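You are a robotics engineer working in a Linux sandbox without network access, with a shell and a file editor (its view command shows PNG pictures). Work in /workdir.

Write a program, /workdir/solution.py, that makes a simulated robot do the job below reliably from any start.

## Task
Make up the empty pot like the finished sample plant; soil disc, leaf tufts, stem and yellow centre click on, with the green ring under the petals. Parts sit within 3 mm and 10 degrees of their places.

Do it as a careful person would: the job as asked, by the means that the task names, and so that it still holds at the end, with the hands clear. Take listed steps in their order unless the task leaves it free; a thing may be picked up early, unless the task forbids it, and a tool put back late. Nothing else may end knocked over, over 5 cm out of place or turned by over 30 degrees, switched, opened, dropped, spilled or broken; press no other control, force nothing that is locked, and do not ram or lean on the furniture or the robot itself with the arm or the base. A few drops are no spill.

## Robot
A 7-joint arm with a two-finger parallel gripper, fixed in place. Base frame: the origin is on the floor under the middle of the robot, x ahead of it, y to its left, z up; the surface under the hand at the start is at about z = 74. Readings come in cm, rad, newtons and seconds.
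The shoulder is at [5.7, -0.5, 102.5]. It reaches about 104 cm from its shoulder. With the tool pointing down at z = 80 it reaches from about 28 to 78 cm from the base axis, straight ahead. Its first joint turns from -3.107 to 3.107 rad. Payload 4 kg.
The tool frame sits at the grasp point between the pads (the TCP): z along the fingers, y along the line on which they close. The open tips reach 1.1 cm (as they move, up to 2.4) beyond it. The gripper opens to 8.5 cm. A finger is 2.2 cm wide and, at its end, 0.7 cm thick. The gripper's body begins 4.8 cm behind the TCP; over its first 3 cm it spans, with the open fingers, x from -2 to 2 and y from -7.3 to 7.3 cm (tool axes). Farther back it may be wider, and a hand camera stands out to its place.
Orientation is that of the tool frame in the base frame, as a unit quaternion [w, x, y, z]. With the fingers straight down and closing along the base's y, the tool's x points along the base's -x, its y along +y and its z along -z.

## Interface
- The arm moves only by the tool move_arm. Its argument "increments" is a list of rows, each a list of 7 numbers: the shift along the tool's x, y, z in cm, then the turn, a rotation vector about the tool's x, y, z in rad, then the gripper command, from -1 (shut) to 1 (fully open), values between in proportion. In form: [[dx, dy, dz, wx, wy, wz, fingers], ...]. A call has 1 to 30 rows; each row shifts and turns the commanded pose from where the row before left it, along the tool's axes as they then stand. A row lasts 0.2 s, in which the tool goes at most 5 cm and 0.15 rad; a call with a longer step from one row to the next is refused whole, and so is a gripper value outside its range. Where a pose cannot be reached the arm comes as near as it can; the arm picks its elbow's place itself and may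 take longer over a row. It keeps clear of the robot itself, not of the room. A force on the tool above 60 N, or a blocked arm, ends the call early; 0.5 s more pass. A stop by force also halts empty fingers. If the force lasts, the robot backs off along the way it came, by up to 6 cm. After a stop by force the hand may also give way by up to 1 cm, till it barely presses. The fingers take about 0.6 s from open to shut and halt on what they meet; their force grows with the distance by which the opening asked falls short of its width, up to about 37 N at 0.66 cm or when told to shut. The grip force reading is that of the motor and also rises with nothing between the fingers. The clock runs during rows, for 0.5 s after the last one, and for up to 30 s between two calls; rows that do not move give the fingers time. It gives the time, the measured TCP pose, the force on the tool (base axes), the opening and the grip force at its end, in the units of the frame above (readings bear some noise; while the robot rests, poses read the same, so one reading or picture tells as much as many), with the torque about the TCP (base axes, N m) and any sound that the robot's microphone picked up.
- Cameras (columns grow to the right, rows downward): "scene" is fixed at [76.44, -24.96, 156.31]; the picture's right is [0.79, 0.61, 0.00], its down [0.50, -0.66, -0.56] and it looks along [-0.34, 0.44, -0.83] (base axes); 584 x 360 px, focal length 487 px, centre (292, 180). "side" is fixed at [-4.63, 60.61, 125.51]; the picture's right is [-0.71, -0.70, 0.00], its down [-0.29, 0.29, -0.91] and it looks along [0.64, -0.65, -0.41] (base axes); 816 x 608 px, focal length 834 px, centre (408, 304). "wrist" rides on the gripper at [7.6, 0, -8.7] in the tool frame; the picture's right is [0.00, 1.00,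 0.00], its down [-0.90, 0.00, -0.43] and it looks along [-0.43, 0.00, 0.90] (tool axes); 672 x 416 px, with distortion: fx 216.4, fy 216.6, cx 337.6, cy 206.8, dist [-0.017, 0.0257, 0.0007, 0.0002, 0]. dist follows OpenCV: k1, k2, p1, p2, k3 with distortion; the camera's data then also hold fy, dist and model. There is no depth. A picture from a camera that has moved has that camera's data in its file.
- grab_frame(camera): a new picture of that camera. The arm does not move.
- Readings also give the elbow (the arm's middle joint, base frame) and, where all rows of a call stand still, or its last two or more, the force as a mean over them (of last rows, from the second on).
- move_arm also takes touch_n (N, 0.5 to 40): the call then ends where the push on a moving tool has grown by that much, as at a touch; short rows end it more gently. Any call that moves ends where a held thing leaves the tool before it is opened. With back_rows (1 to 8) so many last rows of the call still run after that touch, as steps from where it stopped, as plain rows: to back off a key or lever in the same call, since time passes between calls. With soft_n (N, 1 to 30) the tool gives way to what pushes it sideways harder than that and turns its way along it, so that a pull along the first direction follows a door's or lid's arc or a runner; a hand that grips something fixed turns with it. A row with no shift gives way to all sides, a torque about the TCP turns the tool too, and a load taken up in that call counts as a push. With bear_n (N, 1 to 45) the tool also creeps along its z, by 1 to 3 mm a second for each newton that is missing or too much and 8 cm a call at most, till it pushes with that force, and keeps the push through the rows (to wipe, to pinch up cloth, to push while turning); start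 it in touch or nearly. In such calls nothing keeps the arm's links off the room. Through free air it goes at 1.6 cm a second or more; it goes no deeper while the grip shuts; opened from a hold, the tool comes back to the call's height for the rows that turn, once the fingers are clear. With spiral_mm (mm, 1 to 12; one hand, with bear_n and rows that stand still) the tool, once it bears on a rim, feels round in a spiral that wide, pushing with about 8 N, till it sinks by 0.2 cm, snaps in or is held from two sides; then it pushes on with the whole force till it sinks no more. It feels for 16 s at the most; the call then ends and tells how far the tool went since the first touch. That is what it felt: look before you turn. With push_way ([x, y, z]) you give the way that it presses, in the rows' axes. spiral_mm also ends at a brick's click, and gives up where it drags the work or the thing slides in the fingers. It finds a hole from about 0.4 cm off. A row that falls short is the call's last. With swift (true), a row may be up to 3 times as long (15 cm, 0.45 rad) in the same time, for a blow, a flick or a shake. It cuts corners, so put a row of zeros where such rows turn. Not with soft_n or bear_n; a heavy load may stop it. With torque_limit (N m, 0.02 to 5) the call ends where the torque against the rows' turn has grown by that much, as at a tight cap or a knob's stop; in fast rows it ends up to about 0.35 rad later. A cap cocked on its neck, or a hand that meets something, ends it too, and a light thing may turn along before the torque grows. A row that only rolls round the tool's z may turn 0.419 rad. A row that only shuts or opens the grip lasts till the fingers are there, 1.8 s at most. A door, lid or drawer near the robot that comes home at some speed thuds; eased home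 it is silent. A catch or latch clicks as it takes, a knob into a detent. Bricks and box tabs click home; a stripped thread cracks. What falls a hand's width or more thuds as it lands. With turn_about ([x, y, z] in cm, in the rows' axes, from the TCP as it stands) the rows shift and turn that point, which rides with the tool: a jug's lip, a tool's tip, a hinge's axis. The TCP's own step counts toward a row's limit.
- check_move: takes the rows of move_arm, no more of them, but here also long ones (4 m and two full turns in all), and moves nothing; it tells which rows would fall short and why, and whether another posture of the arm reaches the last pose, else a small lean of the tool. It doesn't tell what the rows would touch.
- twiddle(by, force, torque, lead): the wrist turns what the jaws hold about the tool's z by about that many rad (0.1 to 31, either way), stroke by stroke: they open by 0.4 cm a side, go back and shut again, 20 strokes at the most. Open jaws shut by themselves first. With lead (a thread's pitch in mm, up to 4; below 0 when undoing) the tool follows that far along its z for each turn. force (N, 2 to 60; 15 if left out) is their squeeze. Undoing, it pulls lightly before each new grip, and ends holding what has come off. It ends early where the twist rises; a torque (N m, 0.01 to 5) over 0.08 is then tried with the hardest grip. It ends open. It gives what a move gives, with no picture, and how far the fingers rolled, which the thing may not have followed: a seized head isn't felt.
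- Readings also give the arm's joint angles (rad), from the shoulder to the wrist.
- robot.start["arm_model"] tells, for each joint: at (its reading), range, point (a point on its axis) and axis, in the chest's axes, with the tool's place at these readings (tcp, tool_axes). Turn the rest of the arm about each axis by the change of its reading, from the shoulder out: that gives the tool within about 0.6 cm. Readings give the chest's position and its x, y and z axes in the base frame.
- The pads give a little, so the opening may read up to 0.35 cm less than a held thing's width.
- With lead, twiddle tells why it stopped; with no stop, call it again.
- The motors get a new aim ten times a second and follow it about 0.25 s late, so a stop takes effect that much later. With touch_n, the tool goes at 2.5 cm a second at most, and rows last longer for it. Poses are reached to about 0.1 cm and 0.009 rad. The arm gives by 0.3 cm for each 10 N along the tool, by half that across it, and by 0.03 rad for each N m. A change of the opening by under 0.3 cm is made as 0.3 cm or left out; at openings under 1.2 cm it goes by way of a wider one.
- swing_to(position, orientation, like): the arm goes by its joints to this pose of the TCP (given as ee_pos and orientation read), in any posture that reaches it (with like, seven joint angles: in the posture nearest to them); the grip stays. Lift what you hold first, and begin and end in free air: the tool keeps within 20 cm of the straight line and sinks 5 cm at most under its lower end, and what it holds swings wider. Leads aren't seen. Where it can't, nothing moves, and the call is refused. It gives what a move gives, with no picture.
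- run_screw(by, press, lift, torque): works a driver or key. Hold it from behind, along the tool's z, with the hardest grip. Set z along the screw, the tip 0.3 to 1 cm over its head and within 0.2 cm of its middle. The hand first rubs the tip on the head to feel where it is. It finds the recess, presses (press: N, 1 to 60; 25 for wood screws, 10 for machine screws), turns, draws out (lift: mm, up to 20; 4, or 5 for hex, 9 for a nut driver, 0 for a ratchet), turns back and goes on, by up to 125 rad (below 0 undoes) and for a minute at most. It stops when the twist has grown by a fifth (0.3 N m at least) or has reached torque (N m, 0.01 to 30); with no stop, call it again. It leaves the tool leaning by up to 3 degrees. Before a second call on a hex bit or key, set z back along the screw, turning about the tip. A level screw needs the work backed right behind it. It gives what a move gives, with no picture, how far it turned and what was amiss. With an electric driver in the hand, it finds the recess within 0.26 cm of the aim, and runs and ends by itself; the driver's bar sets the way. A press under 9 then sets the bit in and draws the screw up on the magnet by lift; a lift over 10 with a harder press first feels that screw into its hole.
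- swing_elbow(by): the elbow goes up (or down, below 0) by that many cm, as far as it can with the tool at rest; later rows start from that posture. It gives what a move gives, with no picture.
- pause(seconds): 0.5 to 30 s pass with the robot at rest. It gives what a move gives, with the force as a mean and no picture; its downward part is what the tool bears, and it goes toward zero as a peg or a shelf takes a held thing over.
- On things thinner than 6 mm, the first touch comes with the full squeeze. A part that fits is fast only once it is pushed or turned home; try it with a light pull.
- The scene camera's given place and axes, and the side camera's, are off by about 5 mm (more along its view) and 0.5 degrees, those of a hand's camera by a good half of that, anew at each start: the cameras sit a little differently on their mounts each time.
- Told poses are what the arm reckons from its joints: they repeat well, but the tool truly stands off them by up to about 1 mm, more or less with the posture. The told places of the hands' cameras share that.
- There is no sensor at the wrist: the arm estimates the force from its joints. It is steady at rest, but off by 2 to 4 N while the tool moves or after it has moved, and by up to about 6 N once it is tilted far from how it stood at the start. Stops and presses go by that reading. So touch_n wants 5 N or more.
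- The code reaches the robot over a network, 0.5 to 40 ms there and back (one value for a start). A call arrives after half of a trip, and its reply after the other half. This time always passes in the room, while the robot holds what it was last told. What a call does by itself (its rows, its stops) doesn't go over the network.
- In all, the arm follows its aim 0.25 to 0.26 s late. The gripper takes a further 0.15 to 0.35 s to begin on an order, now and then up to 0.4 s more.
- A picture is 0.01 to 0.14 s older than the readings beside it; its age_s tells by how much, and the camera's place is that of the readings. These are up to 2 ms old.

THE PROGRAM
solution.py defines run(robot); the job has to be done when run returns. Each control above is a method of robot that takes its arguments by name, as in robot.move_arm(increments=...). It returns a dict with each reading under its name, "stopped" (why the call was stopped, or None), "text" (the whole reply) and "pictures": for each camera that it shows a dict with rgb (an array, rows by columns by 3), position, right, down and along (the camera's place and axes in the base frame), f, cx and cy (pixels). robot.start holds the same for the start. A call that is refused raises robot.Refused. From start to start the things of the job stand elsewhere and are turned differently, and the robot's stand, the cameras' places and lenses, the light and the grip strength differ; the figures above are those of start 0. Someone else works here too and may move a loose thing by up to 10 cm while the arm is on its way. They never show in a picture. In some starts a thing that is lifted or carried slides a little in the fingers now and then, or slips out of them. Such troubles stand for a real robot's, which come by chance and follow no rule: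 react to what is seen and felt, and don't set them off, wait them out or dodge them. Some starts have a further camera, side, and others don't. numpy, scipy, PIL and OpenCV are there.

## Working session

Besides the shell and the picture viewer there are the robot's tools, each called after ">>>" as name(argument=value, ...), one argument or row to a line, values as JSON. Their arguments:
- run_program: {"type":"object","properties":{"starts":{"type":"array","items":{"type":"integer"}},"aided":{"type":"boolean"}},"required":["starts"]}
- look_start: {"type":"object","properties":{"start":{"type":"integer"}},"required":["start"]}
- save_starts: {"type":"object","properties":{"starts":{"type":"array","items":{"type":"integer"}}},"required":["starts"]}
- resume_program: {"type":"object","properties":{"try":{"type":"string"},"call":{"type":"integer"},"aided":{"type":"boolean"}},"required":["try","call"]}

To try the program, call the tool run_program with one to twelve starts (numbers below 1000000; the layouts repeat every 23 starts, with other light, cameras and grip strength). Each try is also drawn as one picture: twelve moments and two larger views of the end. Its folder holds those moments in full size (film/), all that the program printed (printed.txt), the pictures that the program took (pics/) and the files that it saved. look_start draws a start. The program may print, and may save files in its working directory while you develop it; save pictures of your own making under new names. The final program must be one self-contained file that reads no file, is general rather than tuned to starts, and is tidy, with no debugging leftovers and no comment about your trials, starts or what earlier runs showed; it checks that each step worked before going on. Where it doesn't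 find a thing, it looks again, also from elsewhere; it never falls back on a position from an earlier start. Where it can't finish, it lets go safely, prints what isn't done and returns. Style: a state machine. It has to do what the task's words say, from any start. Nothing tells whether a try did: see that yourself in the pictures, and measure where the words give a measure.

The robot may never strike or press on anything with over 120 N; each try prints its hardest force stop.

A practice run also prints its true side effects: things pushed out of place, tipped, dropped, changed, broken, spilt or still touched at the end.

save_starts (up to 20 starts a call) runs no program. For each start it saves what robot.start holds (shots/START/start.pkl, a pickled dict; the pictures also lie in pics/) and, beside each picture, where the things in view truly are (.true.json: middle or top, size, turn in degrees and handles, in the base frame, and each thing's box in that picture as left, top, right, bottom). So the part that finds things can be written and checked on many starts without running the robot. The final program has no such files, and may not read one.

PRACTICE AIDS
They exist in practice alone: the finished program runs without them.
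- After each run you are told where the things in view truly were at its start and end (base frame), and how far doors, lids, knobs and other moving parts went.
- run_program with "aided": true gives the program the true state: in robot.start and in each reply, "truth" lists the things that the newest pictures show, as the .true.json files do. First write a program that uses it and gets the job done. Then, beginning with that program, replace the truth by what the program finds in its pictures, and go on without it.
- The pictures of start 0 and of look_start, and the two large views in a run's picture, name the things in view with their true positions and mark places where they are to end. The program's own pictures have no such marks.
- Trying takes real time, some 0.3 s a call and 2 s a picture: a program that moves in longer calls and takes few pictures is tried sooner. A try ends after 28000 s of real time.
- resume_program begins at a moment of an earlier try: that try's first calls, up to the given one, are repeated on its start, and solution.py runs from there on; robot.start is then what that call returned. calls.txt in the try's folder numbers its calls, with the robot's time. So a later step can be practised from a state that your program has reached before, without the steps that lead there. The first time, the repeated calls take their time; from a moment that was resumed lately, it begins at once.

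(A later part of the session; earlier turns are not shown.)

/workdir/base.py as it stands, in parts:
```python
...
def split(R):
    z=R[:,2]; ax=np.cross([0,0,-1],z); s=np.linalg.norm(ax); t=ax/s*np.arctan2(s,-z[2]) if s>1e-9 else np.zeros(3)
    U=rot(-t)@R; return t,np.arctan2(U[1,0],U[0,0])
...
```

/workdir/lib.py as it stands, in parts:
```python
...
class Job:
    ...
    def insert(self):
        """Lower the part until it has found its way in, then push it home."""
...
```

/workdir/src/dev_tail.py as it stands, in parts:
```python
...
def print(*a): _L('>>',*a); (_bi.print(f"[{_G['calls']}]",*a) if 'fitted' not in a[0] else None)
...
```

```bash
cd /workdir && awk '/== inspect stem/{f=1} f' runs/011_start12/log.txt | grep -v "pic " | sed 's/stopped in row.*/TOUCH/; s/mean force: [^;]*//; s/q7=[^ ]* q3=[^ ]*//' | cut -c1-220
```

```text
== inspect stem t=233.3 call=144
   #145 19r  [68.36, -9.76, 93.57] F[0.5, -1.2, -0.5] g4.27   
   #147 10r  [62.24, -20.09, 93.64] F[0.4, -0.8, -0.6] g4.3   
    stem [ 67.97 -16.37  81.17] lean 0 h0 err [ 0.07  0.13 -0.03] tilt 0
== grasp stem t=240.5 call=148
   #149 1r  [62.24, -20.09, 93.62] F[0.4, -0.9, -0.4] g2.8   
   #150 8r  [68.0, -16.38, 90.36] F[0.3, -1.7, 0.6] g2.8   
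      fit n=4 v=1 score 0.88 moved [-0.  0.  0.] rot [0. 0. 0.]
   #152 1r  [67.9, -16.37, 90.31] F[1.0, -1.7, -0.3] g2.8   
   #153 12r {'touch_n': 7} [67.94, -16.39, 85.54] F[0.3, -2.1, 0.2] g2.8   
   #154 1r  [67.94, -16.39, 85.54] F[0.1, -2.1, 0.4] g1.15   
   #155 1r  [67.94, -16.4, 85.54] F[0.3, -2.3, 0.3] g1.15   
   #156 4r {'touch_n': 25} [67.94, -16.4, 87.04] F[-0.3, -0.5, -0.2] g1.15   
   #157 1r  [67.84, -16.37, 89.48] F[0.7, -1.2, -0.7] g1.15   
    held [-0.04 -0.05 10.69] [ 0.01  0.   -1.  ] stem [ 67.84 -16.39  85.11] lean 0 h30 err [ 0.04  0.01 -0.09] tilt 0
== aim stem t=251.8 call=157
   #158 14r  [64.74, -6.02, 99.97] F[0.5, -1.2, 1.0] g1.15   
      fit n=21 v=1 score 0.78 moved [-0.06  0.15  0.  ] rot [0.   0.   0.65]
      fit n=1 v=1 score 0.68 moved [-0.07 -0.06  0.  ] rot [0. 0. 0.]
      fit n=4 v=1 score 0.78 moved [-0.03  0.06  0.  ] rot [ 0.42  0.65 -0.  ]
      fit n=3 v=1 score 0.87 moved [-0.01  0.05 -0.  ] rot [0. 0. 0.]
    held [-0.06 -0.09 10.69] [ 0.01  0.   -1.  ] stem [64.75 -5.98 95.6 ] lean 0 h130 err [ 0.05  0.12 -0.1 ] tilt 0
    seat [64.5  -5.92 83.29] vs pot [-0.07 -0.06  0.  ] pot [64.57 -5.87 78.64] lean 0 h0 err [0.17 0.13 0.04] tilt 0
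== insert stem t=255.2 call=159
   #160 1r  [64.47, -6.07, 100.03] F[1.3, -0.6, -1.0] g1.15  rel [-0.04 -0.12  6.04] 
   #161 2r  [64.54, -5.87, 95.49] F[1.1, -0.3, 1.0] g1.15  rel [0.06 0.11 1.5 ] 
   #162 1r  [64.41, -5.94, 95.64] F[0.5, -1.3, 1.0] g1.15  rel [-0.04  0.03  1.65] 
   #163 12r {'touch_n': 5.0} [64.56, -5.96, 94.08] F[0.8, -1.3, 0.4] g1.15  rel [0.09 0.02 0.09] TOUCH
   #164 5r {'bear_n': 14} [64.63, -5.98, 94.03] F[1.2, -1.5, 13.9] g1.15  rel [0.29 0.04 0.04] 
   #165 5r {'bear_n': 20} [64.6, -5.98, 93.95] F[-1.3, -0.9, 19.9] g1.15  rel [ 0.3   0.04 -0.04] ; heard: snap
   #166 1r  [64.5, -5.97, 93.95] F[0.7, -0.4, 2.8] g1.15  rel [ 0.03  0.07 -0.04] 
== release stem t=264.6 call=166
   #167 1r  [64.49, -5.98, 93.82] F[0.3, -0.6, -0.1] g2.03   
   #168 3r  [64.44, -5.94, 100.69] F[1.7, -1.2, -0.1] g2.03   
      fit n=25 v=1 score 0.77 moved [ 0.04 -0.03  0.  ] rot [ 0.    0.   -0.31]
      fit n=4 v=1 score 0.80 moved [ 0.05 -0.02  0.  ] rot [0. 0. 0.]
>> stem fitted
== choose  t=266.9 call=169
== inspect green ring t=266.9 call=169
   #170 19r  [48.54, -9.92, 80.89] F[0.8, -0.8, 0.8] g2.03   
   #172 10r  [48.47, -21.77, 80.89] F[1.0, -0.3, 1.7] g2.03   
    green ring [ 51.47 -15.89  74.5 ] lean 0 h0 err [-0.03  0.01 -0.  ] tilt 0
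== grasp green ring t=274.2 call=173
   #174 1r  [48.5, -21.78, 80.97] F[1.0, -0.4, 1.4] g3.64   
   #175 8r  [51.51, -15.83, 78.77] F[0.9, -0.7, -0.7] g3.64   
      fit n=7 v=1 score 0.87 moved [-0.01  0.    0.  ] rot [0. 0. 0.]
   #177 1r  [51.42, -15.96, 78.82] F[-0.1, -1.2, -0.7] g3.64   
   #178 6r {'touch_n': 7} [51.48, -15.88, 76.53] F[0.3, -0.6, 0.6] g3.64   
   #179 1r  [51.48, -15.88, 76.52] F[0.4, -0.6, 0.5] g1.96   
   #180 1r  [51.48, -15.88, 76.53] F[0.1, -0.8, 0.5] g1.96   
   #181 4r {'touch_n': 25} [51.51, -15.86, 78.11] F[0.4, -0.4, -1.3] g1.96   
   #182 1r  [51.44, -15.86, 80.56] F[0.3, -0.7, 0.2] g1.96   
    held [-0.02  0.    2.53] [ 0.   -0.01 -1.  ] green ring [ 51.42 -15.85  78.53] lean 0 h-180 err [ 0.02 -0.05  0.03] tilt 0
== aim green ring t=284.9 call=182
   #183 22r  [65.41, 0.11, 100.4] F[0.1, -1.7, 0.5] g1.96   
   #185 4r  [63.99, -11.88, 100.47] F[0.2, -0.7, 0.2] g1.96   
      fit n=25 v=2 score 0.82 moved [-0.11 -0.02  0.  ] rot [ 0.    0.   -0.66]
      fit n=3 v=2 score 0.76 moved [-0.01 -0.02 -0.1 ] rot [0. 0. 0.]
      fit n=7 v=1 score 0.89 moved [-0.12  0.08  0.  ] rot [ 0.01 -0.    2.91]
    held [-0.15 -0.06  2.53] [ 0.   -0.01 -1.  ] green ring [ 63.85 -11.79  98.44] lean 0 h-3 err [-0.05  0.11  0.04] tilt 0
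    seat [64.49 -5.94 93.19] vs pot [-0.01 -0.02 -0.1 ] pot [64.51 -5.92 78.64] lean 0 h0 err [0.11 0.08 0.04] tilt 0
== insert green ring t=291.3 call=186
   #187 2r  [64.59, -6.13, 100.49] F[0.0, -0.6, 1.1] g1.96  rel [-0.03 -0.09  4.76] 
   #188 1r  [64.63, -6.0, 99.09] F[0.0, -0.9, -0.3] g1.96  rel [0.02 0.03 3.36] 
   #189 21r {'touch_n': 5.0} [64.72, -6.01, 98.49] F[0.8, -2.0, 0.2] g1.96  rel [0.11 0.04 2.76] TOUCH
   #190 1r  [64.7, -6.03, 99.27] F[0.7, -1.0, 0.1] g1.96  rel [0.09 0.02 3.54] 
   #191 1r  [64.81, -5.99, 99.02] F[1.0, -1.0, 0.5] g1.96  rel [0.17 0.09 3.29] 
   #192 1r  [64.84, -6.12, 99.16] F[0.9, -0.4, 1.2] g1.96  rel [ 0.22 -0.04  3.43] 
   #193 1r  [64.72, -6.0, 99.05] F[0.7, -0.8, 0.6] g1.96  rel [0.08 0.06 3.32] 
   #194 21r {'touch_n': 5.0} [64.77, -6.02, 98.48] F[0.2, -1.2, 1.4] g1.93  rel [0.13 0.05 2.75] TOUCH
   #195 1r  [64.74, -6.04, 99.27] F[0.4, -1.0, -0.4] g1.93  rel [0.1  0.02 3.54] 
   #196 1r  [64.47, -6.07, 99.11] F[0.3, -1.7, 0.1] g1.93  rel [-0.16 -0.05  3.38] 
   #197 21r {'touch_n': 5.0} [64.49, -6.02, 95.82] F[0.7, -2.0, 1.0] g1.93  rel [-0.15  0.    0.09] TOUCH
== release green ring t=306.3 call=197
   #198 1r  [64.48, -6.02, 95.81] F[0.9, -1.7, 0.6] g2.83   
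   #199 2r  [64.5, -6.03, 99.12] F[0.9, -1.2, -0.7] g2.83   
      fit n=32 v=1 score 0.82 moved [0.08 0.03 0.  ] rot [0.   0.   0.39]
      fit n=7 v=1 score 0.82 moved [-0.02  0.03  0.  ] rot [0.   0.   0.63]
>> green ring fitted
== choose  t=308.4 call=200
== inspect petal ring t=308.4 call=200
   #201 21r  [57.95, -12.14, 83.18] F[0.2, -2.1, -0.5] g2.83   
   #203 17r  [60.82, 3.74, 87.49] F[0.1, -1.2, 0.4] g2.83   
   #205 11r  [51.04, -0.61, 82.31] F[0.4, -1.0, 2.0] g2.83   
    petal ring [54.68 -6.52 75.68] lean 0 h0 err [ 0.28  0.08 -0.02] tilt 0
== grasp petal ring t=320.3 call=206
   #207 1r  [51.01, -0.65, 82.29] F[-0.2, -0.8, 2.1] g6.83   
   #208 12r  [54.47, -6.94, 79.66] F[0.9, -0.8, 1.4] g6.83   
      fit n=13 v=1 score 0.96 moved [-0.12 -0.05  0.  ] rot [0. 0. 0.]
   #210 1r  [54.32, -6.93, 79.63] F[-0.1, -2.0, 1.4] g6.83   
   #211 6r {'touch_n': 7} [54.24, -6.99, 77.43] F[0.3, -0.9, 0.3] g6.83   
   #212 1r  [54.24, -7.0, 77.41] F[0.1, -0.9, 0.6] g5.04   
   #213 1r  [54.24, -7.0, 77.41] F[0.1, -0.9, 0.8] g5.04   
   #214 4r {'touch_n': 25} [54.23, -7.07, 78.93] F[-1.3, -0.5, 0.0] g5.04   
   #215 1r  [54.28, -7.05, 81.42] F[0.1, 0.3, 0.6] g5.04   
    held [0.49 0.   2.51] [-0.39 -0.   -0.92] petal ring [54.56 -6.62 79.67] lean 0 h73 err [ 0.06  0.08 -0.13] tilt 4
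== aim petal ring t=332.2 call=215
   #216 30r  [57.84, -4.72, 97.56] F[0.9, -0.8, -0.3] g5.04   
   #217 9r  [58.76, -4.14, 100.43] F[1.4, -0.1, -0.1] g5.04   
   #219 4r  [70.52, -6.62, 100.5] F[1.5, 0.6, -0.2] g5.04   
      fit n=32 v=2 score 0.86 moved [-0.01 -0.11  0.  ] rot [ 0.   0.  -0.6]
      fit n=10 v=2 score 0.91 moved [-0.03 -0.08  0.01] rot [ 0.    0.   -1.75]
      fit n=13 v=1 score 0.91 moved [ 0.02 -0.2  -0.  ] rot [ 0.01 -0.02  2.82]
    held [0.31 0.07 2.58] [-0.39 -0.   -0.92] petal ring [70.43 -7.31 98.75] lean 0 h-63 err [ 0.13 -0.31 -0.05] tilt 4
    seat [64.55 -6.08 94.31] vs pot [-0.03 -0.08  0.01] pot [64.58 -6.   78.64] lean 0 h0 err [0.18 0.   0.04] tilt 0
== insert petal ring t=342.6 call=220
   #221 2r  [64.64, -5.41, 100.43] F[1.7, 1.4, 1.0] g5.04  rel [-0.04  0.02  3.62] 
   #222 1r  [64.71, -5.35, 99.19] F[1.4, -0.1, 0.0] g5.04  rel [ 0.04 -0.02  2.38] 
   #223 16r {'touch_n': 5.0} [64.75, -5.4, 98.37] F[0.7, 0.5, 0.0] g5.04  rel [ 0.   -0.07  1.56] TOUCH
   #224 1r  [64.64, -5.43, 99.32] F[1.4, -0.1, -1.0] g5.04  rel [-0.06  0.03  2.51] 
   #225 1r  [64.76, -5.15, 99.14] F[2.0, -0.9, -0.5] g5.04  rel [ 0.24 -0.01  2.33] 
   #226 1r  [64.76, -5.17, 99.19] F[2.0, -0.9, -0.5] g5.04  rel [ 0.22 -0.02  2.38] 
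   #227 16r {'touch_n': 5.0} [64.74, -5.26, 98.4] F[0.1, -0.1, 0.7] g5.04  rel [ 0.13 -0.03  1.59] TOUCH
   #228 1r  [64.69, -5.26, 99.36] F[1.9, 0.3, 0.6] g5.04  rel [0.12 0.03 2.55] 
   #229 1r  [64.68, -5.52, 99.13] F[1.4, 1.4, -0.4] g5.04  rel [-0.13 -0.04  2.32] 
   #230 16r {'touch_n': 5.0} [64.68, -5.58, 96.78] F[1.0, -0.8, -0.4] g5.04  rel [-0.19 -0.07 -0.03] TOUCH
== release petal ring t=356.3 call=230
   #231 1r  [64.68, -5.58, 96.77] F[1.2, -0.8, -1.4] g5.92   
   #232 2r  [64.66, -5.61, 100.36] F[0.0, -0.4, -1.2] g5.92   
      fit n=45 v=1 score 0.85 moved [-0.06 -0.01  0.  ] rot [ 0.    0.   -0.76]
      fit n=13 v=1 score 0.93 moved [-0.03 -0.12  0.  ] rot [ 0.    0.   -2.95]
>> petal ring fitted
== choose  t=358.1 call=233
== inspect yellow centre t=358.1 call=233
   #234 22r  [76.98, -7.23, 82.47] F[1.1, -0.6, 0.4] g5.92   
   #236 11r  [71.1, -17.94, 82.58] F[1.7, 0.1, -0.5] g5.92   
    yellow centre [ 75.6  -12.96  75.71] lean 0 h0 err [ 0.1   0.14 -0.09] tilt 0
== grasp yellow centre t=366.4 call=237
   #238 1r  [71.11, -17.94, 82.58] F[1.6, 0.3, -0.4] g3.18   
   #239 8r  [75.49, -12.96, 80.12] F[0.6, -1.7, 0.8] g3.18   
      fit n=1 v=1 score 0.80 moved [-0.07 -0.01  0.  ] rot [0. 0. 0.]
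   #241 1r  [75.25, -12.86, 79.98] F[0.6, -0.6, -0.1] g3.18   
   #242 6r {'touch_n': 7} [75.32, -12.91, 77.84] F[0.6, -1.2, 0.3] g3.18   
   #243 1r  [75.32, -12.91, 77.86] F[0.7, -1.1, 0.4] g0.0   
   #244 1r  [75.32, -12.91, 77.86] F[0.6, -1.2, 0.1] g0.0   
>> missed the yellow centre
   #245 1r  [75.32, -12.9, 77.86] F[0.8, -1.3, 0.1] g3.18   
   #246 2r  [75.37, -12.94, 81.5] F[0.9, -0.1, -0.3] g3.18   
== inspect yellow centre t=376.8 call=246
   #247 9r  [76.83, -6.34, 82.58] F[1.4, -0.5, 0.8] g3.18   
   #249 11r  [74.15, -19.61, 82.58] F[1.5, -0.3, 0.7] g3.18   
    yellow centre [ 81.19 -16.19  75.77] lean 0 h0 err [ 0.09  0.11 -0.03] tilt 0
== inspect yellow centre t=382.2 call=250
   #251 9r  [76.79, -11.13, 82.55] F[0.3, -1.1, 0.0] g3.18   
   #253 11r  [79.89, -22.8, 82.72] F[0.5, -0.2, 0.1] g3.18   
    yellow centre [ 81.16 -16.21  75.83] lean 0 h0 err [0.06 0.09 0.03] tilt 0
== grasp yellow centre t=387.9 call=254
   #255 8r  [80.51, -16.32, 80.23] F[-0.6, -1.1, 0.6] g3.18   
      fit n=1 v=1 score 0.86 moved [0.01 0.01 0.  ] rot [0. 0. 0.]
   #257 1r  [80.67, -16.4, 80.22] F[0.2, -1.1, 0.9] g3.18   
   #258 6r {'touch_n': 7} [80.55, -16.37, 77.98] F[-1.0, -0.1, 0.2] g3.18   
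   #259 1r  [80.56, -16.37, 78.01] F[-0.7, -0.3, 0.2] g1.47   
   #260 1r  [80.56, -16.37, 78.0] F[-0.6, -0.4, 0.0] g1.47   
   #261 4r {'touch_n': 25} [80.55, -16.36, 79.51] F[0.1, -1.6, 0.7] g1.47   
   #262 1r  [80.63, -16.37, 82.11] F[0.1, -0.8, 0.2] g1.47   
    held [-0.29  0.    3.08] [ 0.3  -0.   -0.95] yellow centre [ 81.26 -16.21  79.96] lean 0 h116 err [0.06 0.09 0.06] tilt 0
== aim yellow centre t=397.6 call=262
   #263 20r  [64.65, 0.03, 101.01] F[0.6, -0.7, 1.2] g1.47   
   #265 4r  [63.08, -11.78, 100.89] F[-0.2, -0.3, 0.1] g1.47   
      fit n=45 v=2 score 0.86 moved [-0.06  0.16  0.  ] rot [ 0.    0.   -0.46]
      fit n=16 v=2 score 0.94 moved [-0.06 -0.02 -0.08] rot [ 0.    0.   -2.25]
      fit n=1 v=1 score 0.83 moved [-0.03  0.03  0.  ] rot [0. 0. 0.]
    held [-0.32 -0.02  3.07] [ 0.3  -0.   -0.95] yellow centre [ 63.68 -11.83  98.73] lean 0 h-13 err [0.08 0.07 0.03] tilt 0
    seat [64.4  -5.87 95.01] vs pot [-0.06 -0.02 -0.08] pot [64.46 -5.85 78.64] lean 0 h0 err [0.06 0.15 0.04] tilt 0
== insert yellow centre t=403.6 call=266
   #267 2r  [63.78, -5.8, 100.94] F[0.1, 0.0, -0.2] g1.47  rel [0.   0.01 2.9 ] 
   #268 1r  [63.86, -5.87, 99.6] F[0.3, -1.6, 1.1] g1.47  rel [ 0.09 -0.05  1.56] 
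   #269 1r  [63.76, -5.87, 99.61] F[0.0, -1.5, 1.2] g1.47  rel [-0.01 -0.06  1.57] 
   #270 1r  [63.74, -5.76, 99.52] F[0.1, -1.3, 1.4] g1.47  rel [-0.04  0.04  1.48] 
   #271 12r {'touch_n': 5.0} [63.72, -5.77, 99.05] F[-0.7, -1.6, 1.5] g1.47  rel [-0.06  0.03  1.01] TOUCH
   #272 1r  [63.73, -5.77, 99.74] F[0.1, -1.3, 0.0] g1.47  rel [-0.05  0.03  1.7 ] 
   #273 1r  [64.06, -5.85, 99.63] F[1.0, -0.5, 0.8] g1.47  rel [ 0.26 -0.    1.59] 
   #274 1r  [63.88, -5.77, 99.59] F[0.4, -0.4, 0.2] g1.47  rel [0.08 0.05 1.55] 
   #275 1r  [64.01, -5.85, 99.6] F[0.5, -1.4, 0.3] g1.47  rel [ 0.22 -0.01  1.56] 
   #276 12r {'touch_n': 5.0} [64.02, -5.83, 99.05] F[0.6, -1.3, 1.4] g1.47  rel [0.24 0.01 1.01] TOUCH
   #277 1r  [64.0, -5.86, 99.79] F[-1.0, -0.9, 0.4] g1.47  rel [ 0.2  -0.    1.74] 
   #278 1r  [63.6, -5.77, 99.55] F[0.6, -0.4, 0.9] g1.47  rel [-0.18  0.01  1.51] 
   #279 12r {'touch_n': 5.0} [63.65, -5.77, 99.04] F[0.8, -0.8, 1.5] g1.47  rel [-0.13  0.01  1.  ] TOUCH
   #280 1r  [63.61, -5.79, 99.76] F[1.0, -0.4, 1.0] g1.47  rel [-0.17 -0.01  1.72] 
   #281 1r  [63.9, -5.68, 99.6] F[0.2, -1.4, 0.7] g1.47  rel [0.07 0.16 1.55] 
   #282 12r {'touch_n': 5.0} [63.93, -5.69, 99.04] F[-0.8, -0.7, 0.6] g1.47  rel [0.13 0.15 1.  ] TOUCH
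   #283 1r  [63.83, -5.71, 99.76] F[0.1, -0.7, -0.2] g1.47  rel [0.01 0.11 1.71] 
   #284 1r  [63.83, -5.56, 99.65] F[-0.5, -0.7, -1.0] g1.47  rel [0.01 0.26 1.61] 
   #285 1r  [63.66, -5.73, 99.53] F[-0.5, 0.5, -0.3] g1.47  rel [-0.13  0.07  1.49] 
   #286 1r  [63.75, -5.62, 99.65] F[-0.1, 0.3, -0.5] g1.47  rel [-0.05  0.19  1.61] 
   #287 12r {'touch_n': 5.0} [63.75, -5.62, 99.02] F[0.3, -0.4, 0.6] g1.47  rel [-0.05  0.18  0.98] TOUCH
   #288 1r  [63.74, -5.63, 99.78] F[-0.4, -0.4, 0.7] g1.47  rel [-0.05  0.17  1.74] 
   #289 1r  [63.64, -5.99, 99.59] F[-0.3, -1.3, 1.6] g1.47  rel [-0.14 -0.18  1.54] 
   #290 1r  [63.79, -5.98, 99.62] F[-0.7, -1.4, 0.7] g1.47  rel [ 0.01 -0.15  1.57] 
   #291 1r  [63.68, -5.98, 99.65] F[-0.4, -1.3, 0.2] g1.47  rel [-0.1  -0.16  1.6 ] 
   #292 12r {'touch_n': 5.0} [63.67, -5.93, 99.05] F[0.5, -0.7, 0.3] g1.47  rel [-0.11 -0.12  1.01] TOUCH
   #293 1r  [63.59, -5.95, 99.75] F[0.2, -1.0, 0.1] g1.47  rel [-0.19 -0.15  1.71] 
   #294 1r  [63.92, -6.01, 99.68] F[0.0, -0.8, 0.4] g1.47  rel [ 0.15 -0.16  1.64] 
   #295 1r  [63.86, -5.91, 99.54] F[-0.5, -1.2, 0.4] g1.47  rel [ 0.07 -0.07  1.49] 
   #296 1r  [63.91, -6.03, 99.62] F[-0.1, -1.1, 0.3] g1.47  rel [ 0.13 -0.18  1.57] 
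   #297 12r {'touch_n': 5.0} [63.87, -5.93, 98.46] F[-0.1, -0.5, 1.4] g1.47  rel [ 0.09 -0.11  0.42] TOUCH
   #298 5r {'bear_n': 14} [63.92, -5.94, 98.43] F[-2.6, -0.6, 13.3] g1.47  rel [ 0.18 -0.12  0.39] 
   #299 5r {'bear_n': 20} [63.91, -5.92, 98.31] F[-3.5, 0.1, 19.2] g1.47  rel [ 0.19 -0.1   0.28] ; heard: snap, pop
   #300 1r  [63.93, -5.98, 98.34] F[0.4, -0.8, 4.9] g1.47  rel [ 0.16 -0.14  0.3 ] 
== release yellow centre t=439.4 call=300
   #301 1r  [63.93, -5.97, 98.34] F[0.2, -1.6, -0.2] g2.34   
   #302 2r  [63.88, -6.0, 101.68] F[-0.2, -1.3, -0.4] g2.34   
      fit n=46 v=1 score 0.82 moved [ 0.1  -0.05  0.  ] rot [0.   0.   0.25]
      fit n=1 v=1 score 0.75 moved [-0.12 -0.03  0.  ] rot [0. 0. 0.]
>> yellow centre fitted
== choose  t=441.9 call=303
== finish  t=441.9 call=303
   #304 18r  [37.85, -3.22, 108.55] F[-0.1, -0.8, 0.0] g2.34   
>> the plant is made up
```

View /workdir/runs/011_start12/film.png

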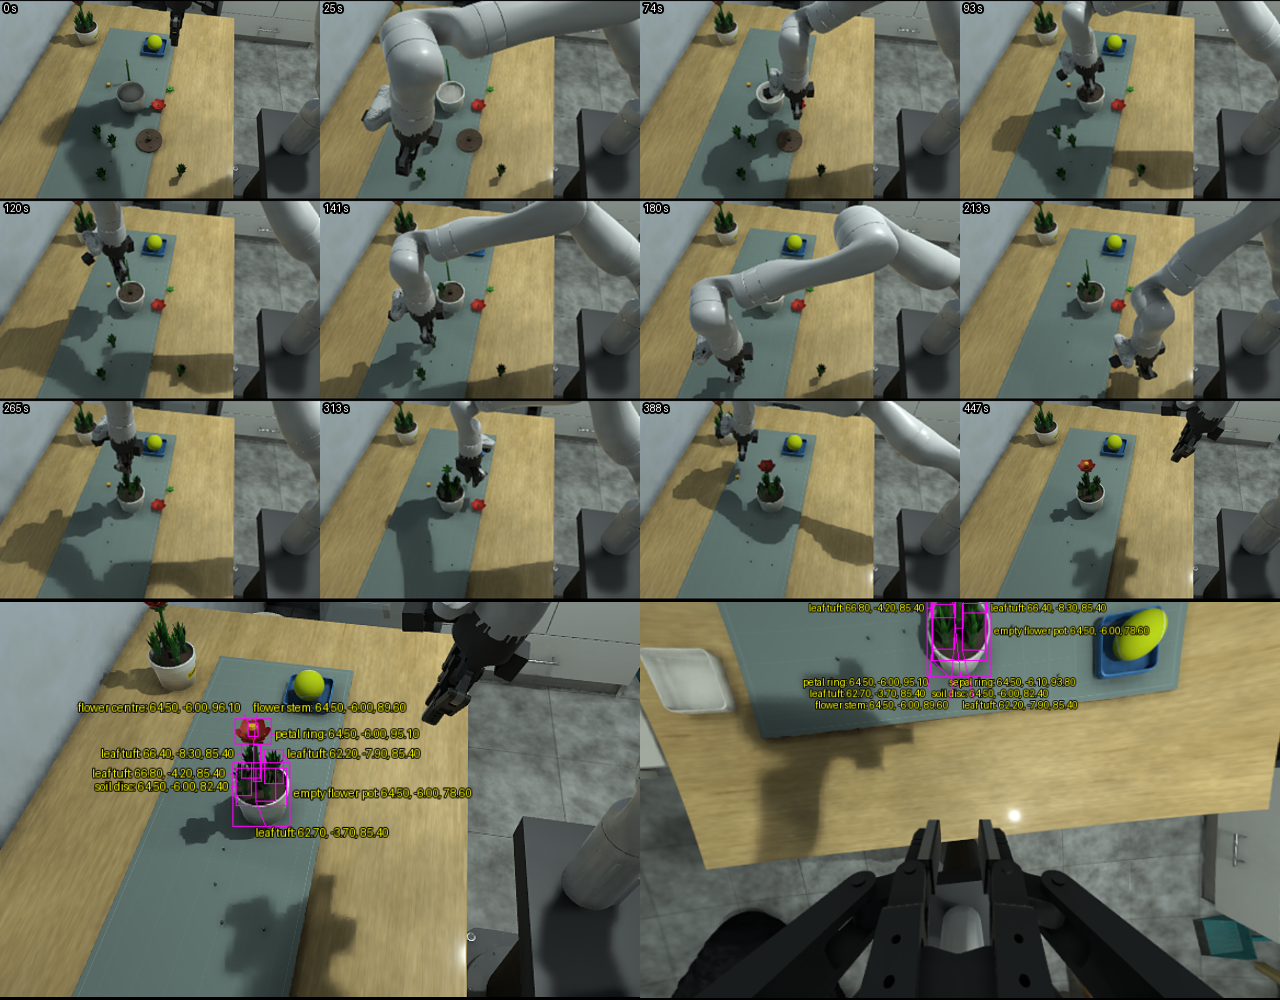

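```bash
cd /workdir && cp solution.py sol_v1_dev.py && sed -n 295,305p runs/011_start12/calls.txt | cut -c1-200; cat > solution.py <<'EOF'
import numpy as np
def show(tag,d):
    print(tag,d['ee_pos'],d['force'],d['finger_gap'],[l for l in d['text'].split('\n') if l.startswith('heard')])
def tr(robot):
    d=robot.grab_frame(camera='scene')
    print([(t['name'][-6:],t['centre'][2],t['tilt']) for t in d['truth'] if abs(t['centre'][0]-64.5)<5 and abs(t['centre'][1]+6)<5])
def run(robot):
    from scipy.spatial.transform import Rotation as Ro
    w,x,y,z=robot.start['orientation']; R=Ro.from_quat([x,y,z,w]).as_matrix()
    show('start',robot.start); tr(robot)
    u=R.T@[0,0,0.3]
    for k in range(4):
        show('up',robot.move_arm(increments=[[*u,0,0,0,-1]]*2)); tr(robot)
EOF
```

```text
295 432.5 s move_arm
296 433.2 s move_arm
297 435.6 s move_arm
298 437.1 s move_arm
299 438.6 s move_arm
300 439.4 s move_arm
301 440.9 s move_arm
302 441.9 s move_arm
303 441.9 s grab_frame
304 446.6 s move_arm
```

>>> resume_program(
  try="runs/011_start12",
  call=300,
  aided=true,
)

```text
start 12: the program ran to its end; ended at 444 s after 9 calls; force stops 0; side effects: pl heart is still touched; picture: runs/012_start12/film.png
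truly, at the start (base frame, cm): empty flower pot middle [64.4, -6.0, 78.6], turned -90.0 degrees; sepal ring middle [51.5, -15.9, 74.5], turned 103.0 degrees; petal ring middle [54.4, -6.6, 75.7], turned -62.0 degrees; soil disc middle [55.1, 8.0, 76.6], turned 69.0 degrees; leaf tuft middle [66.4, 12.1, 78.7], turned 116.0 degrees; leaf tuft middle [72.2, 9.8, 78.7], turned -20.0 degrees; leaf tuft middle [66.5, 23.5, 78.7], turned 117.0 degrees; leaf tuft middle [43.2, 18.0, 77.8], turned 48.0 degrees; flower stem middle [67.9, -16.5, 81.2], turned -90.0 degrees; flower centre middle [75.5, -13.1, 75.8], turned 103.0 degrees; tennis ball middle [61.4, -37.0, 78.6], turned 90.0 degrees; plant kit board middle [68.9, -6.0, 74.8], turned -90.0 degrees; blue odds dish middle [61.4, -37.0, 76.0], turned -90.0 degrees
truly, at the end (base frame, cm): empty flower pot middle [64.5, -6.0, 78.6], turned -90.0 degrees; sepal ring middle [64.4, -6.1, 95.9], turned 94.0 degrees; petal ring middle [64.4, -6.1, 97.2], turned 135.0 degrees; soil disc middle [64.4, -6.1, 84.6], turned 84.0 degrees; leaf tuft middle [66.2, -8.4, 87.5], turned 50.0 degrees; leaf tuft middle [66.7, -4.2, 87.5], turned 3.0 degrees; leaf tuft middle [62.6, -3.8, 87.5], turned -129.0 degrees; leaf tuft middle [62.1, -7.9, 87.5], turned -122.0 degrees; flower stem middle [64.4, -6.1, 91.7], turned -66.0 degrees; flower centre middle [64.5, -6.1, 98.2], turned 74.0 degrees; plant kit board middle [68.9, -6.0, 74.8], turned -90.0 degrees; tennis ball middle [61.4, -37.0, 78.6], turned 90.0 degrees; blue odds dish middle [61.4, -37.0, 76.0], turned -90.0 degrees
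start [63.92, -5.98, 98.35] [0.4, -0.8, 4.9] 1.47 []
[('er pot', 78.6, 0), ('l ring', 93.8, 0), ('l ring', 95.1, 0), ('l disc', 82.4, 0), ('f tuft', 85.4, 0), ('f tuft', 85.4, 0), ('f tuft', 85.4, 0), ('f tuft', 85.4, 0), ('r stem', 89.6, 0), ('centre', 96.1, 0), (' board', 74.8, 0)]
up [63.86, -5.98, 98.58] [-0.3, -0.6, -0.5] 1.47 []
[('er pot', 78.6, 0), ('l ring', 94.0, 0), ('l ring', 95.3, 0), ('l disc', 82.7, 0), ('f tuft', 85.6, 0), ('f tuft', 85.6, 0), ('f tuft', 85.6, 0), ('f tuft', 85.6, 0), ('r stem', 89.9, 0), ('centre', 96.4, 0), (' board', 74.8, 0)]
up [63.85, -6.0, 99.28] [-1.7, -1.0, -1.1] 1.47 []
[('er pot', 78.6, 0), ('l ring', 94.8, 0), ('l ring', 96.0, 0), ('l disc', 83.4, 0), ('f tuft', 86.3, 0), ('f tuft', 86.3, 0), ('f tuft', 86.3, 0), ('f tuft', 86.3, 0), ('r stem', 90.6, 0), ('centre', 97.1, 0), (' board', 74.8, 0)]
up [63.86, -6.0, 99.84] [-0.4, -0.6, -0.5] 1.47 []
[('er pot', 78.6, 0), ('l ring', 95.3, 0), ('l ring', 96.6, 0), ('l disc', 84.0, 0), ('f tuft', 86.9, 0), ('f tuft', 86.9, 0), ('f tuft', 86.9, 0), ('f tuft', 86.9, 0), ('r stem', 91.1, 0), ('centre', 97.6, 0), (' board', 74.8, 0)]
up [63.86, -6.01, 100.46] [0.3, -0.6, -0.9] 1.47 []
[('er pot', 78.6, 0), ('l ring', 95.9, 0), ('l ring', 97.2, 0), ('l disc', 84.6, 0), ('f tuft', 87.5, 0), ('f tuft', 87.5, 0), ('f tuft', 87.5, 0), ('f tuft', 87.5, 0), ('r stem', 91.7, 0), ('centre', 98.2, 0), (' board', 74.8, 0)]
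```

```bash
cd /workdir && grep -n "heard" runs/011_start12/log.txt | sed 's/mean force: [^;]*//; s/q7=[^ ]* q3=[^ ]*//' | cut -c1-200
```

```text
70:   #43 5r {'bear_n': 20} [64.51, -5.92, 84.22] F[-4.5, 0.0, 19.4] g1.61  rel [ 0.09 -0.08 -0.02] ; heard: snap
111:   #67 5r {'bear_n': 20} [66.8, -4.02, 88.83] F[-4.1, -2.0, 19.7] g3.25  rel [ 0.11 -0.02  0.09] ; heard: snap
153:   #91 5r {'bear_n': 20} [66.43, -8.4, 88.81] F[-3.7, -2.1, 19.5] g3.36  rel [0.17 0.07 0.08] ; heard: snap
195:   #115 5r {'bear_n': 20} [62.65, -3.6, 88.67] F[-3.3, -1.8, 19.8] g3.33  rel [-0.14 -0.01 -0.05] ; heard: snap
238:   #140 5r {'bear_n': 20} [62.25, -7.88, 88.62] F[-3.0, 1.1, 20.1] g3.39  rel [-0.12  0.02 -0.07] ; heard: snap
281:   #165 5r {'bear_n': 20} [64.6, -5.98, 93.95] F[-1.3, -0.9, 19.9] g1.15  rel [ 0.3   0.04 -0.04] ; heard: snap
473:   #299 5r {'bear_n': 20} [63.91, -5.92, 98.31] F[-3.5, 0.1, 19.2] g1.47  rel [ 0.19 -0.1   0.28] ; heard: snap, pop
```

>>> resume_program(
  try="runs/011_start12",
  call=43,
  aided=true,
)

```text
start 12: the program ran to its end; ended at 100 s after 9 calls; force stops 0; side effects: pl disc is still touched; picture: runs/013_start12/film.png
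truly, at the start (base frame, cm): empty flower pot middle [64.4, -6.0, 78.6], turned -90.0 degrees; sepal ring middle [51.5, -15.9, 74.5], turned 103.0 degrees; petal ring middle [54.4, -6.6, 75.7], turned -62.0 degrees; soil disc middle [55.1, 8.0, 76.6], turned 69.0 degrees; leaf tuft middle [66.4, 12.1, 78.7], turned 116.0 degrees; leaf tuft middle [72.2, 9.8, 78.7], turned -20.0 degrees; leaf tuft middle [66.5, 23.5, 78.7], turned 117.0 degrees; leaf tuft middle [43.2, 18.0, 77.8], turned 48.0 degrees; flower stem middle [67.9, -16.5, 81.2], turned -90.0 degrees; flower centre middle [75.5, -13.1, 75.8], turned 103.0 degrees; tennis ball middle [61.4, -37.0, 78.6], turned 90.0 degrees; plant kit board middle [68.9, -6.0, 74.8], turned -90.0 degrees; blue odds dish middle [61.4, -37.0, 76.0], turned -90.0 degrees
truly, at the end (base frame, cm): empty flower pot middle [64.3, -5.9, 79.5], turned -90.0 degrees; sepal ring middle [51.5, -15.9, 74.5], turned 103.0 degrees; petal ring middle [54.4, -6.6, 75.7], turned -62.0 degrees; soil disc middle [64.3, -5.9, 83.3], turned 83.0 degrees; leaf tuft middle [66.4, 12.1, 78.7], turned 116.0 degrees; leaf tuft middle [72.2, 9.8, 78.7], turned -20.0 degrees; leaf tuft middle [66.5, 23.5, 78.7], turned 117.0 degrees; leaf tuft middle [43.2, 18.0, 77.8], turned 48.0 degrees; flower stem middle [67.9, -16.5, 81.2], turned -90.0 degrees; flower centre middle [75.5, -13.1, 75.8], turned 103.0 degrees; plant kit board middle [68.9, -6.0, 74.8], turned -90.0 degrees; tennis ball middle [61.4, -37.0, 78.6], turned 90.0 degrees; blue odds dish middle [61.4, -37.0, 76.0], turned -90.0 degrees; sample pot plant middle [92.4, -39.0, 85.1], turned -90.0 degrees
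start [64.5, -5.92, 84.24] [-4.5, 0.0, 19.4] 1.61 ['heard: snap']
[('er pot', 78.6, 0), ('l disc', 82.5, 0), (' board', 74.8, 0)]
up [64.49, -5.92, 84.24] [-1.1, -0.5, 11.2] 1.61 []
[('er pot', 78.6, 0), ('l disc', 82.5, 0), (' board', 74.8, 0)]
up [64.49, -5.92, 84.24] [2.1, -0.8, 2.7] 1.61 []
[('er pot', 78.6, 0), ('l disc', 82.5, 0), (' board', 74.8, 0)]
up [64.29, -5.91, 84.39] [0.8, -1.5, -6.5] 1.61 []
[('er pot', 78.8, 0), ('l disc', 82.6, 0), (' board', 74.8, 0)]
up [64.37, -5.88, 85.11] [1.3, 0.7, -7.7] 1.61 []
[('er pot', 79.5, 0), ('l disc', 83.3, 0), (' board', 74.8, 0)]
```

```bash
cd /workdir && cat > xp.py <<'EOF'
import numpy as np
from scipy.spatial.transform import Rotation as Ro
class X:
    def __init__(s,robot):
        s.r=robot; s.d=robot.start; s.g=-1; s.show('start')
    @property
    def R(s):
        w,x,y,z=s.d['orientation']; return Ro.from_quat([x,y,z,w]).as_matrix()
    @property
    def F(s): return np.array(s.d['force'])
    def show(s,tag):
        d=s.d; m=[l for l in d['text'].split('\n') if l.startswith(('heard','mean','stopped','the tool'))]
        print(tag,d['ee_pos'],d['force'],'T',d['torque'],d['finger_gap'],' ; '.join(x[:60] for x in m)); s.t=d['text']
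    def mv(s,v,n=1,tag='mv',still=0,**k):
        u=s.R.T@np.array(v,float)/n
        s.d=s.r.move_arm(increments=[[*map(float,u),0,0,0,s.g]]*n+[[0]*6+[s.g]]*still,**k); s.show(tag+str(np.round(v,2))+str(k or ''))
    def bear(s,f,n=5,way=(0,0,-1),**k):
        s.d=s.r.move_arm(increments=[[0]*6+[s.g]]*n,bear_n=f,push_way=[float(x) for x in s.R.T@np.array(way)],**k); s.show(f'bear{f}')
    def tr(s):
        d=s.r.grab_frame(camera='scene'); p=[t for t in d['truth'] if 'empty' in t['name']][0]['centre']
        print([(t['name'][-4:],t['centre'][2],t['tilt']) for t in d['truth'] if abs(t['centre'][0]-p[0])<1 and abs(t['centre'][1]-p[1])<1])
    def pull(s):
        s.mv([0,0,max(0,s.F[2])*0.065]); s.mv([0,0,0.5]); s.mv([0,0,0.5]); s.tr()
EOF
cat > solution.py <<'EOF'
import sys; sys.path.insert(0,'/workdir')
from xp import *
def run(robot):
    x=X(robot)
    for f in (6,10,13,15,17,19,21,24):
        x.bear(f,4)
        if 'snap' in x.t: break
    x.bear(f,4)
    x.pull()
EOF
```

```text
(no output)
```

>>> resume_program(
  try="runs/011_start12",
  call=297,
  aided=true,
)

```text
start 12: the program ran to its end; ended at 445 s after 9 calls; force stops 0; side effects: pl heart is still touched; picture: runs/014_start12/film.png
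truly, at the start (base frame, cm): empty flower pot middle [64.4, -6.0, 78.6], turned -90.0 degrees; sepal ring middle [51.5, -15.9, 74.5], turned 103.0 degrees; petal ring middle [54.4, -6.6, 75.7], turned -62.0 degrees; soil disc middle [55.1, 8.0, 76.6], turned 69.0 degrees; leaf tuft middle [66.4, 12.1, 78.7], turned 116.0 degrees; leaf tuft middle [72.2, 9.8, 78.7], turned -20.0 degrees; leaf tuft middle [66.5, 23.5, 78.7], turned 117.0 degrees; leaf tuft middle [43.2, 18.0, 77.8], turned 48.0 degrees; flower stem middle [67.9, -16.5, 81.2], turned -90.0 degrees; flower centre middle [75.5, -13.1, 75.8], turned 103.0 degrees; tennis ball middle [61.4, -37.0, 78.6], turned 90.0 degrees; plant kit board middle [68.9, -6.0, 74.8], turned -90.0 degrees; blue odds dish middle [61.4, -37.0, 76.0], turned -90.0 degrees
truly, at the end (base frame, cm): empty flower pot middle [64.3, -5.9, 79.2], turned -90.0 degrees; sepal ring middle [64.4, -6.1, 94.4], turned 93.0 degrees; petal ring middle [64.5, -6.1, 95.7], turned 134.0 degrees; soil disc middle [64.4, -5.9, 83.1], turned 83.0 degrees; leaf tuft middle [66.2, -8.3, 85.9], turned 50.0 degrees; leaf tuft middle [66.7, -4.2, 86.0], turned 2.0 degrees; leaf tuft middle [62.6, -3.7, 86.0], turned -129.0 degrees; leaf tuft middle [62.1, -7.8, 86.0], turned -123.0 degrees; flower stem middle [64.4, -6.0, 90.2], turned -66.0 degrees; flower centre middle [64.5, -6.1, 96.7], turned 73.0 degrees; plant kit board middle [68.9, -6.0, 74.8], turned -90.0 degrees; tennis ball middle [61.4, -37.0, 78.6], turned 90.0 degrees; blue odds dish middle [61.4, -37.0, 76.0], turned -90.0 degrees
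start [63.86, -5.95, 98.48] [-0.1, -0.5, 1.4] T [0.41, 0.23, -0.01] 1.47 stopped in row 9: the force on the tool changed by as much a
bear6 [63.89, -5.94, 98.47] [-0.9, -0.3, 5.6] T [0.46, 0.04, -0.06] 1.47 mean force: [-0.46, -0.35, 4.22]
bear10 [63.89, -5.95, 98.46] [-1.6, -0.2, 9.3] T [0.35, -0.03, 0.01] 1.47 mean force: [-1.56, -0.06, 8.5]
bear13 [63.92, -5.92, 98.43] [-2.7, -0.3, 13.1] T [0.31, -0.02, 0.01] 1.47 mean force: [-2.68, -0.26, 12.19]
bear15 [63.93, -5.89, 98.33] [-3.9, 0.3, 14.7] T [0.21, 0.17, -0.04] 1.47 mean force: [-3.38, -0.14, 14.24] ; heard: snap
bear15 [63.93, -5.9, 98.33] [-3.9, 0.1, 14.8] T [0.19, 0.17, -0.02] 1.47 mean force: [-3.87, 0.25, 14.75]
mv[0.   0.   0.96] [63.85, -5.96, 98.33] [-0.4, 0.8, 4.0] T [0.11, -0.02, -0.04] 1.47 
mv[0.  0.  0.5] [63.84, -5.97, 98.35] [0.5, -0.1, -4.1] T [0.14, -0.09, 0.01] 1.47 
mv[0.  0.  0.5] [63.93, -6.02, 98.95] [-0.4, -0.8, -6.4] T [0.16, 0.18, -0.11] 1.47 
[(' pot', 79.2, 1), ('ring', 94.4, 1), ('ring', 95.7, 1), ('disc', 83.1, 1), ('stem', 90.2, 1), ('ntre', 96.7, 1)]
```

```bash
cd /workdir
cat > solution.py <<'EOF'
import sys; sys.path.insert(0,'/workdir')
from xp import *
def run(robot):
    x=X(robot)
    for f in (10,13,15,18,21,24,27,30):
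        x.bear(f,4)
        if 'pop' in x.t: break
    x.tr()
    x.mv([0,0,x.F[2]*0.065])
    for f in (10,13,16,19,22,25):
        x.bear(f,4)
        if x.F[0]<-1.5: x.mv([-0.1,0,0])
        if 'snap' in x.t: break
    x.pull()
EOF
```

```text
(no output)
```

>>> resume_program(
  try="runs/011_start12",
  call=297,
  aided=true,
)

```text
start 12: the program ran to its end; ended at 456 s after 20 calls; force stops 0; side effects: pl heart is still touched; picture: runs/015_start12/film.png
truly, at the start (base frame, cm): empty flower pot middle [64.4, -6.0, 78.6], turned -90.0 degrees; sepal ring middle [51.5, -15.9, 74.5], turned 103.0 degrees; petal ring middle [54.4, -6.6, 75.7], turned -62.0 degrees; soil disc middle [55.1, 8.0, 76.6], turned 69.0 degrees; leaf tuft middle [66.4, 12.1, 78.7], turned 116.0 degrees; leaf tuft middle [72.2, 9.8, 78.7], turned -20.0 degrees; leaf tuft middle [66.5, 23.5, 78.7], turned 117.0 degrees; leaf tuft middle [43.2, 18.0, 77.8], turned 48.0 degrees; flower stem middle [67.9, -16.5, 81.2], turned -90.0 degrees; flower centre middle [75.5, -13.1, 75.8], turned 103.0 degrees; tennis ball middle [61.4, -37.0, 78.6], turned 90.0 degrees; plant kit board middle [68.9, -6.0, 74.8], turned -90.0 degrees; blue odds dish middle [61.4, -37.0, 76.0], turned -90.0 degrees
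truly, at the end (base frame, cm): empty flower pot middle [64.5, -6.0, 78.6], turned -90.0 degrees; sepal ring middle [64.2, -6.1, 94.5], turned 93.0 degrees; petal ring middle [64.2, -6.1, 95.8], turned 134.0 degrees; soil disc middle [64.4, -6.1, 83.1], turned 83.0 degrees; leaf tuft middle [66.2, -8.4, 86.0], turned 50.0 degrees; leaf tuft middle [66.7, -4.3, 86.1], turned 2.0 degrees; leaf tuft middle [62.5, -3.8, 86.0], turned -129.0 degrees; leaf tuft middle [62.0, -7.9, 86.0], turned -123.0 degrees; flower stem middle [64.3, -6.1, 90.3], turned -66.0 degrees; flower centre middle [64.2, -6.1, 96.8], turned 73.0 degrees; plant kit board middle [68.9, -6.0, 74.8], turned -90.0 degrees; tennis ball middle [61.4, -37.0, 78.6], turned 90.0 degrees; blue odds dish middle [61.4, -37.0, 76.0], turned -90.0 degrees
start [63.86, -5.95, 98.48] [-0.1, -0.5, 1.4] T [0.41, 0.23, -0.01] 1.47 stopped in row 9: the force on the tool changed by as much a
bear10 [63.89, -5.94, 98.46] [-1.4, -0.9, 9.2] T [0.51, 0.08, 0.01] 1.47 mean force: [-1.05, -0.57, 7.19]
bear13 [63.93, -5.91, 98.45] [-2.7, -0.8, 12.9] T [0.48, 0.1, 0.02] 1.47 mean force: [-2.4, -0.8, 11.86]
bear15 [63.94, -5.9, 98.31] [-3.7, 0.1, 14.3] T [0.38, 0.19, 0.0] 1.47 mean force: [-3.23, -0.54, 14.2] ; heard: snap
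bear18 [63.94, -5.93, 98.3] [-3.9, 0.8, 18.5] T [0.37, 0.28, 0.08] 1.47 mean force: [-3.97, 0.38, 17.28]
bear21 [63.96, -5.93, 98.29] [-4.7, 0.7, 20.6] T [0.35, 0.19, 0.16] 1.47 mean force: [-4.57, 0.62, 20.0] ; heard: pop
[(' pot', 78.7, 0), ('ring', 93.8, 1), ('ring', 95.1, 1), ('disc', 82.4, 0), ('stem', 89.6, 1), ('ntre', 96.1, 0)]
mv[0.   0.   1.34] [63.95, -6.0, 98.45] [0.1, 0.4, 5.6] T [0.22, -0.02, 0.02] 1.47 
bear10 [64.0, -6.0, 98.42] [-0.4, 0.3, 9.6] T [0.13, 0.0, -0.01] 1.47 mean force: [-0.25, 0.43, 8.37]
bear13 [64.0, -6.05, 98.4] [-0.8, -0.1, 13.2] T [0.13, -0.01, 0.02] 1.47 mean force: [-0.49, 0.19, 12.13]
bear16 [64.07, -6.02, 98.36] [-0.7, -0.2, 15.5] T [0.18, 0.01, -0.06] 1.47 mean force: [-0.81, -0.14, 14.7]
bear19 [64.09, -6.03, 98.36] [-2.2, 0.9, 20.1] T [0.09, -0.11, 0.07] 1.47 mean force: [-1.8, 0.22, 18.22]
mv[-0.1  0.   0. ] [63.94, -5.95, 98.3] [-2.6, 1.1, 18.0] T [0.19, -0.23, 0.11] 1.47 
bear22 [63.98, -5.96, 98.29] [-4.0, 1.7, 22.4] T [0.22, 0.04, 0.11] 1.47 mean force: [-3.65, 1.69, 21.26]
mv[-0.1  0.   0. ] [63.96, -5.97, 98.29] [-3.3, 1.8, 22.2] T [0.22, 0.0, 0.11] 1.47 
bear25 [63.94, -5.97, 98.29] [-2.5, 1.8, 24.5] T [0.24, 0.03, 0.06] 1.47 mean force: [-2.81, 1.86, 24.01]
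mv[-0.1  0.   0. ] [63.92, -5.95, 98.29] [-2.0, 1.1, 24.3] T [0.18, -0.02, 0.07] 1.47 
mv[0.   0.   1.58] [63.76, -5.99, 98.33] [0.4, 1.0, 5.4] T [0.04, -0.06, -0.08] 1.47 
mv[0.  0.  0.5] [63.63, -6.02, 98.48] [1.1, 0.1, 0.8] T [0.28, -0.09, -0.07] 1.47 
mv[0.  0.  0.5] [63.62, -6.02, 99.0] [0.8, -1.3, -0.6] T [0.15, 0.26, -0.06] 1.47 
[(' pot', 78.6, 0), ('ring', 94.5, 1), ('ring', 95.8, 1), ('disc', 83.1, 1), ('stem', 90.3, 1), ('ntre', 96.8, 1)]
```

```bash
cd /workdir && grep -c "pop" runs/010_start12/log.txt; grep "pop" runs/010_start12/log.txt | cut -c1-200; tail -3 runs/015_start12/calls.txt; cat > solution.py <<'EOF'
import sys; sys.path.insert(0,'/workdir')
from xp import *
def run(robot):
    x=X(robot)
    x.mv([0.2,0,0])
    x.mv([0,0,-1.5],8,touch_n=5)
    for f in (10,13,16,19,22,25):
        x.bear(f,4)
        if 'snap' in x.t: break
        if x.F[0]<-1.5: x.mv([-0.1,0,0])
    x.pull()
EOF
```

```text
0
315 454.8 s move_arm
316 455.5 s move_arm
317 455.6 s grab_frame
```

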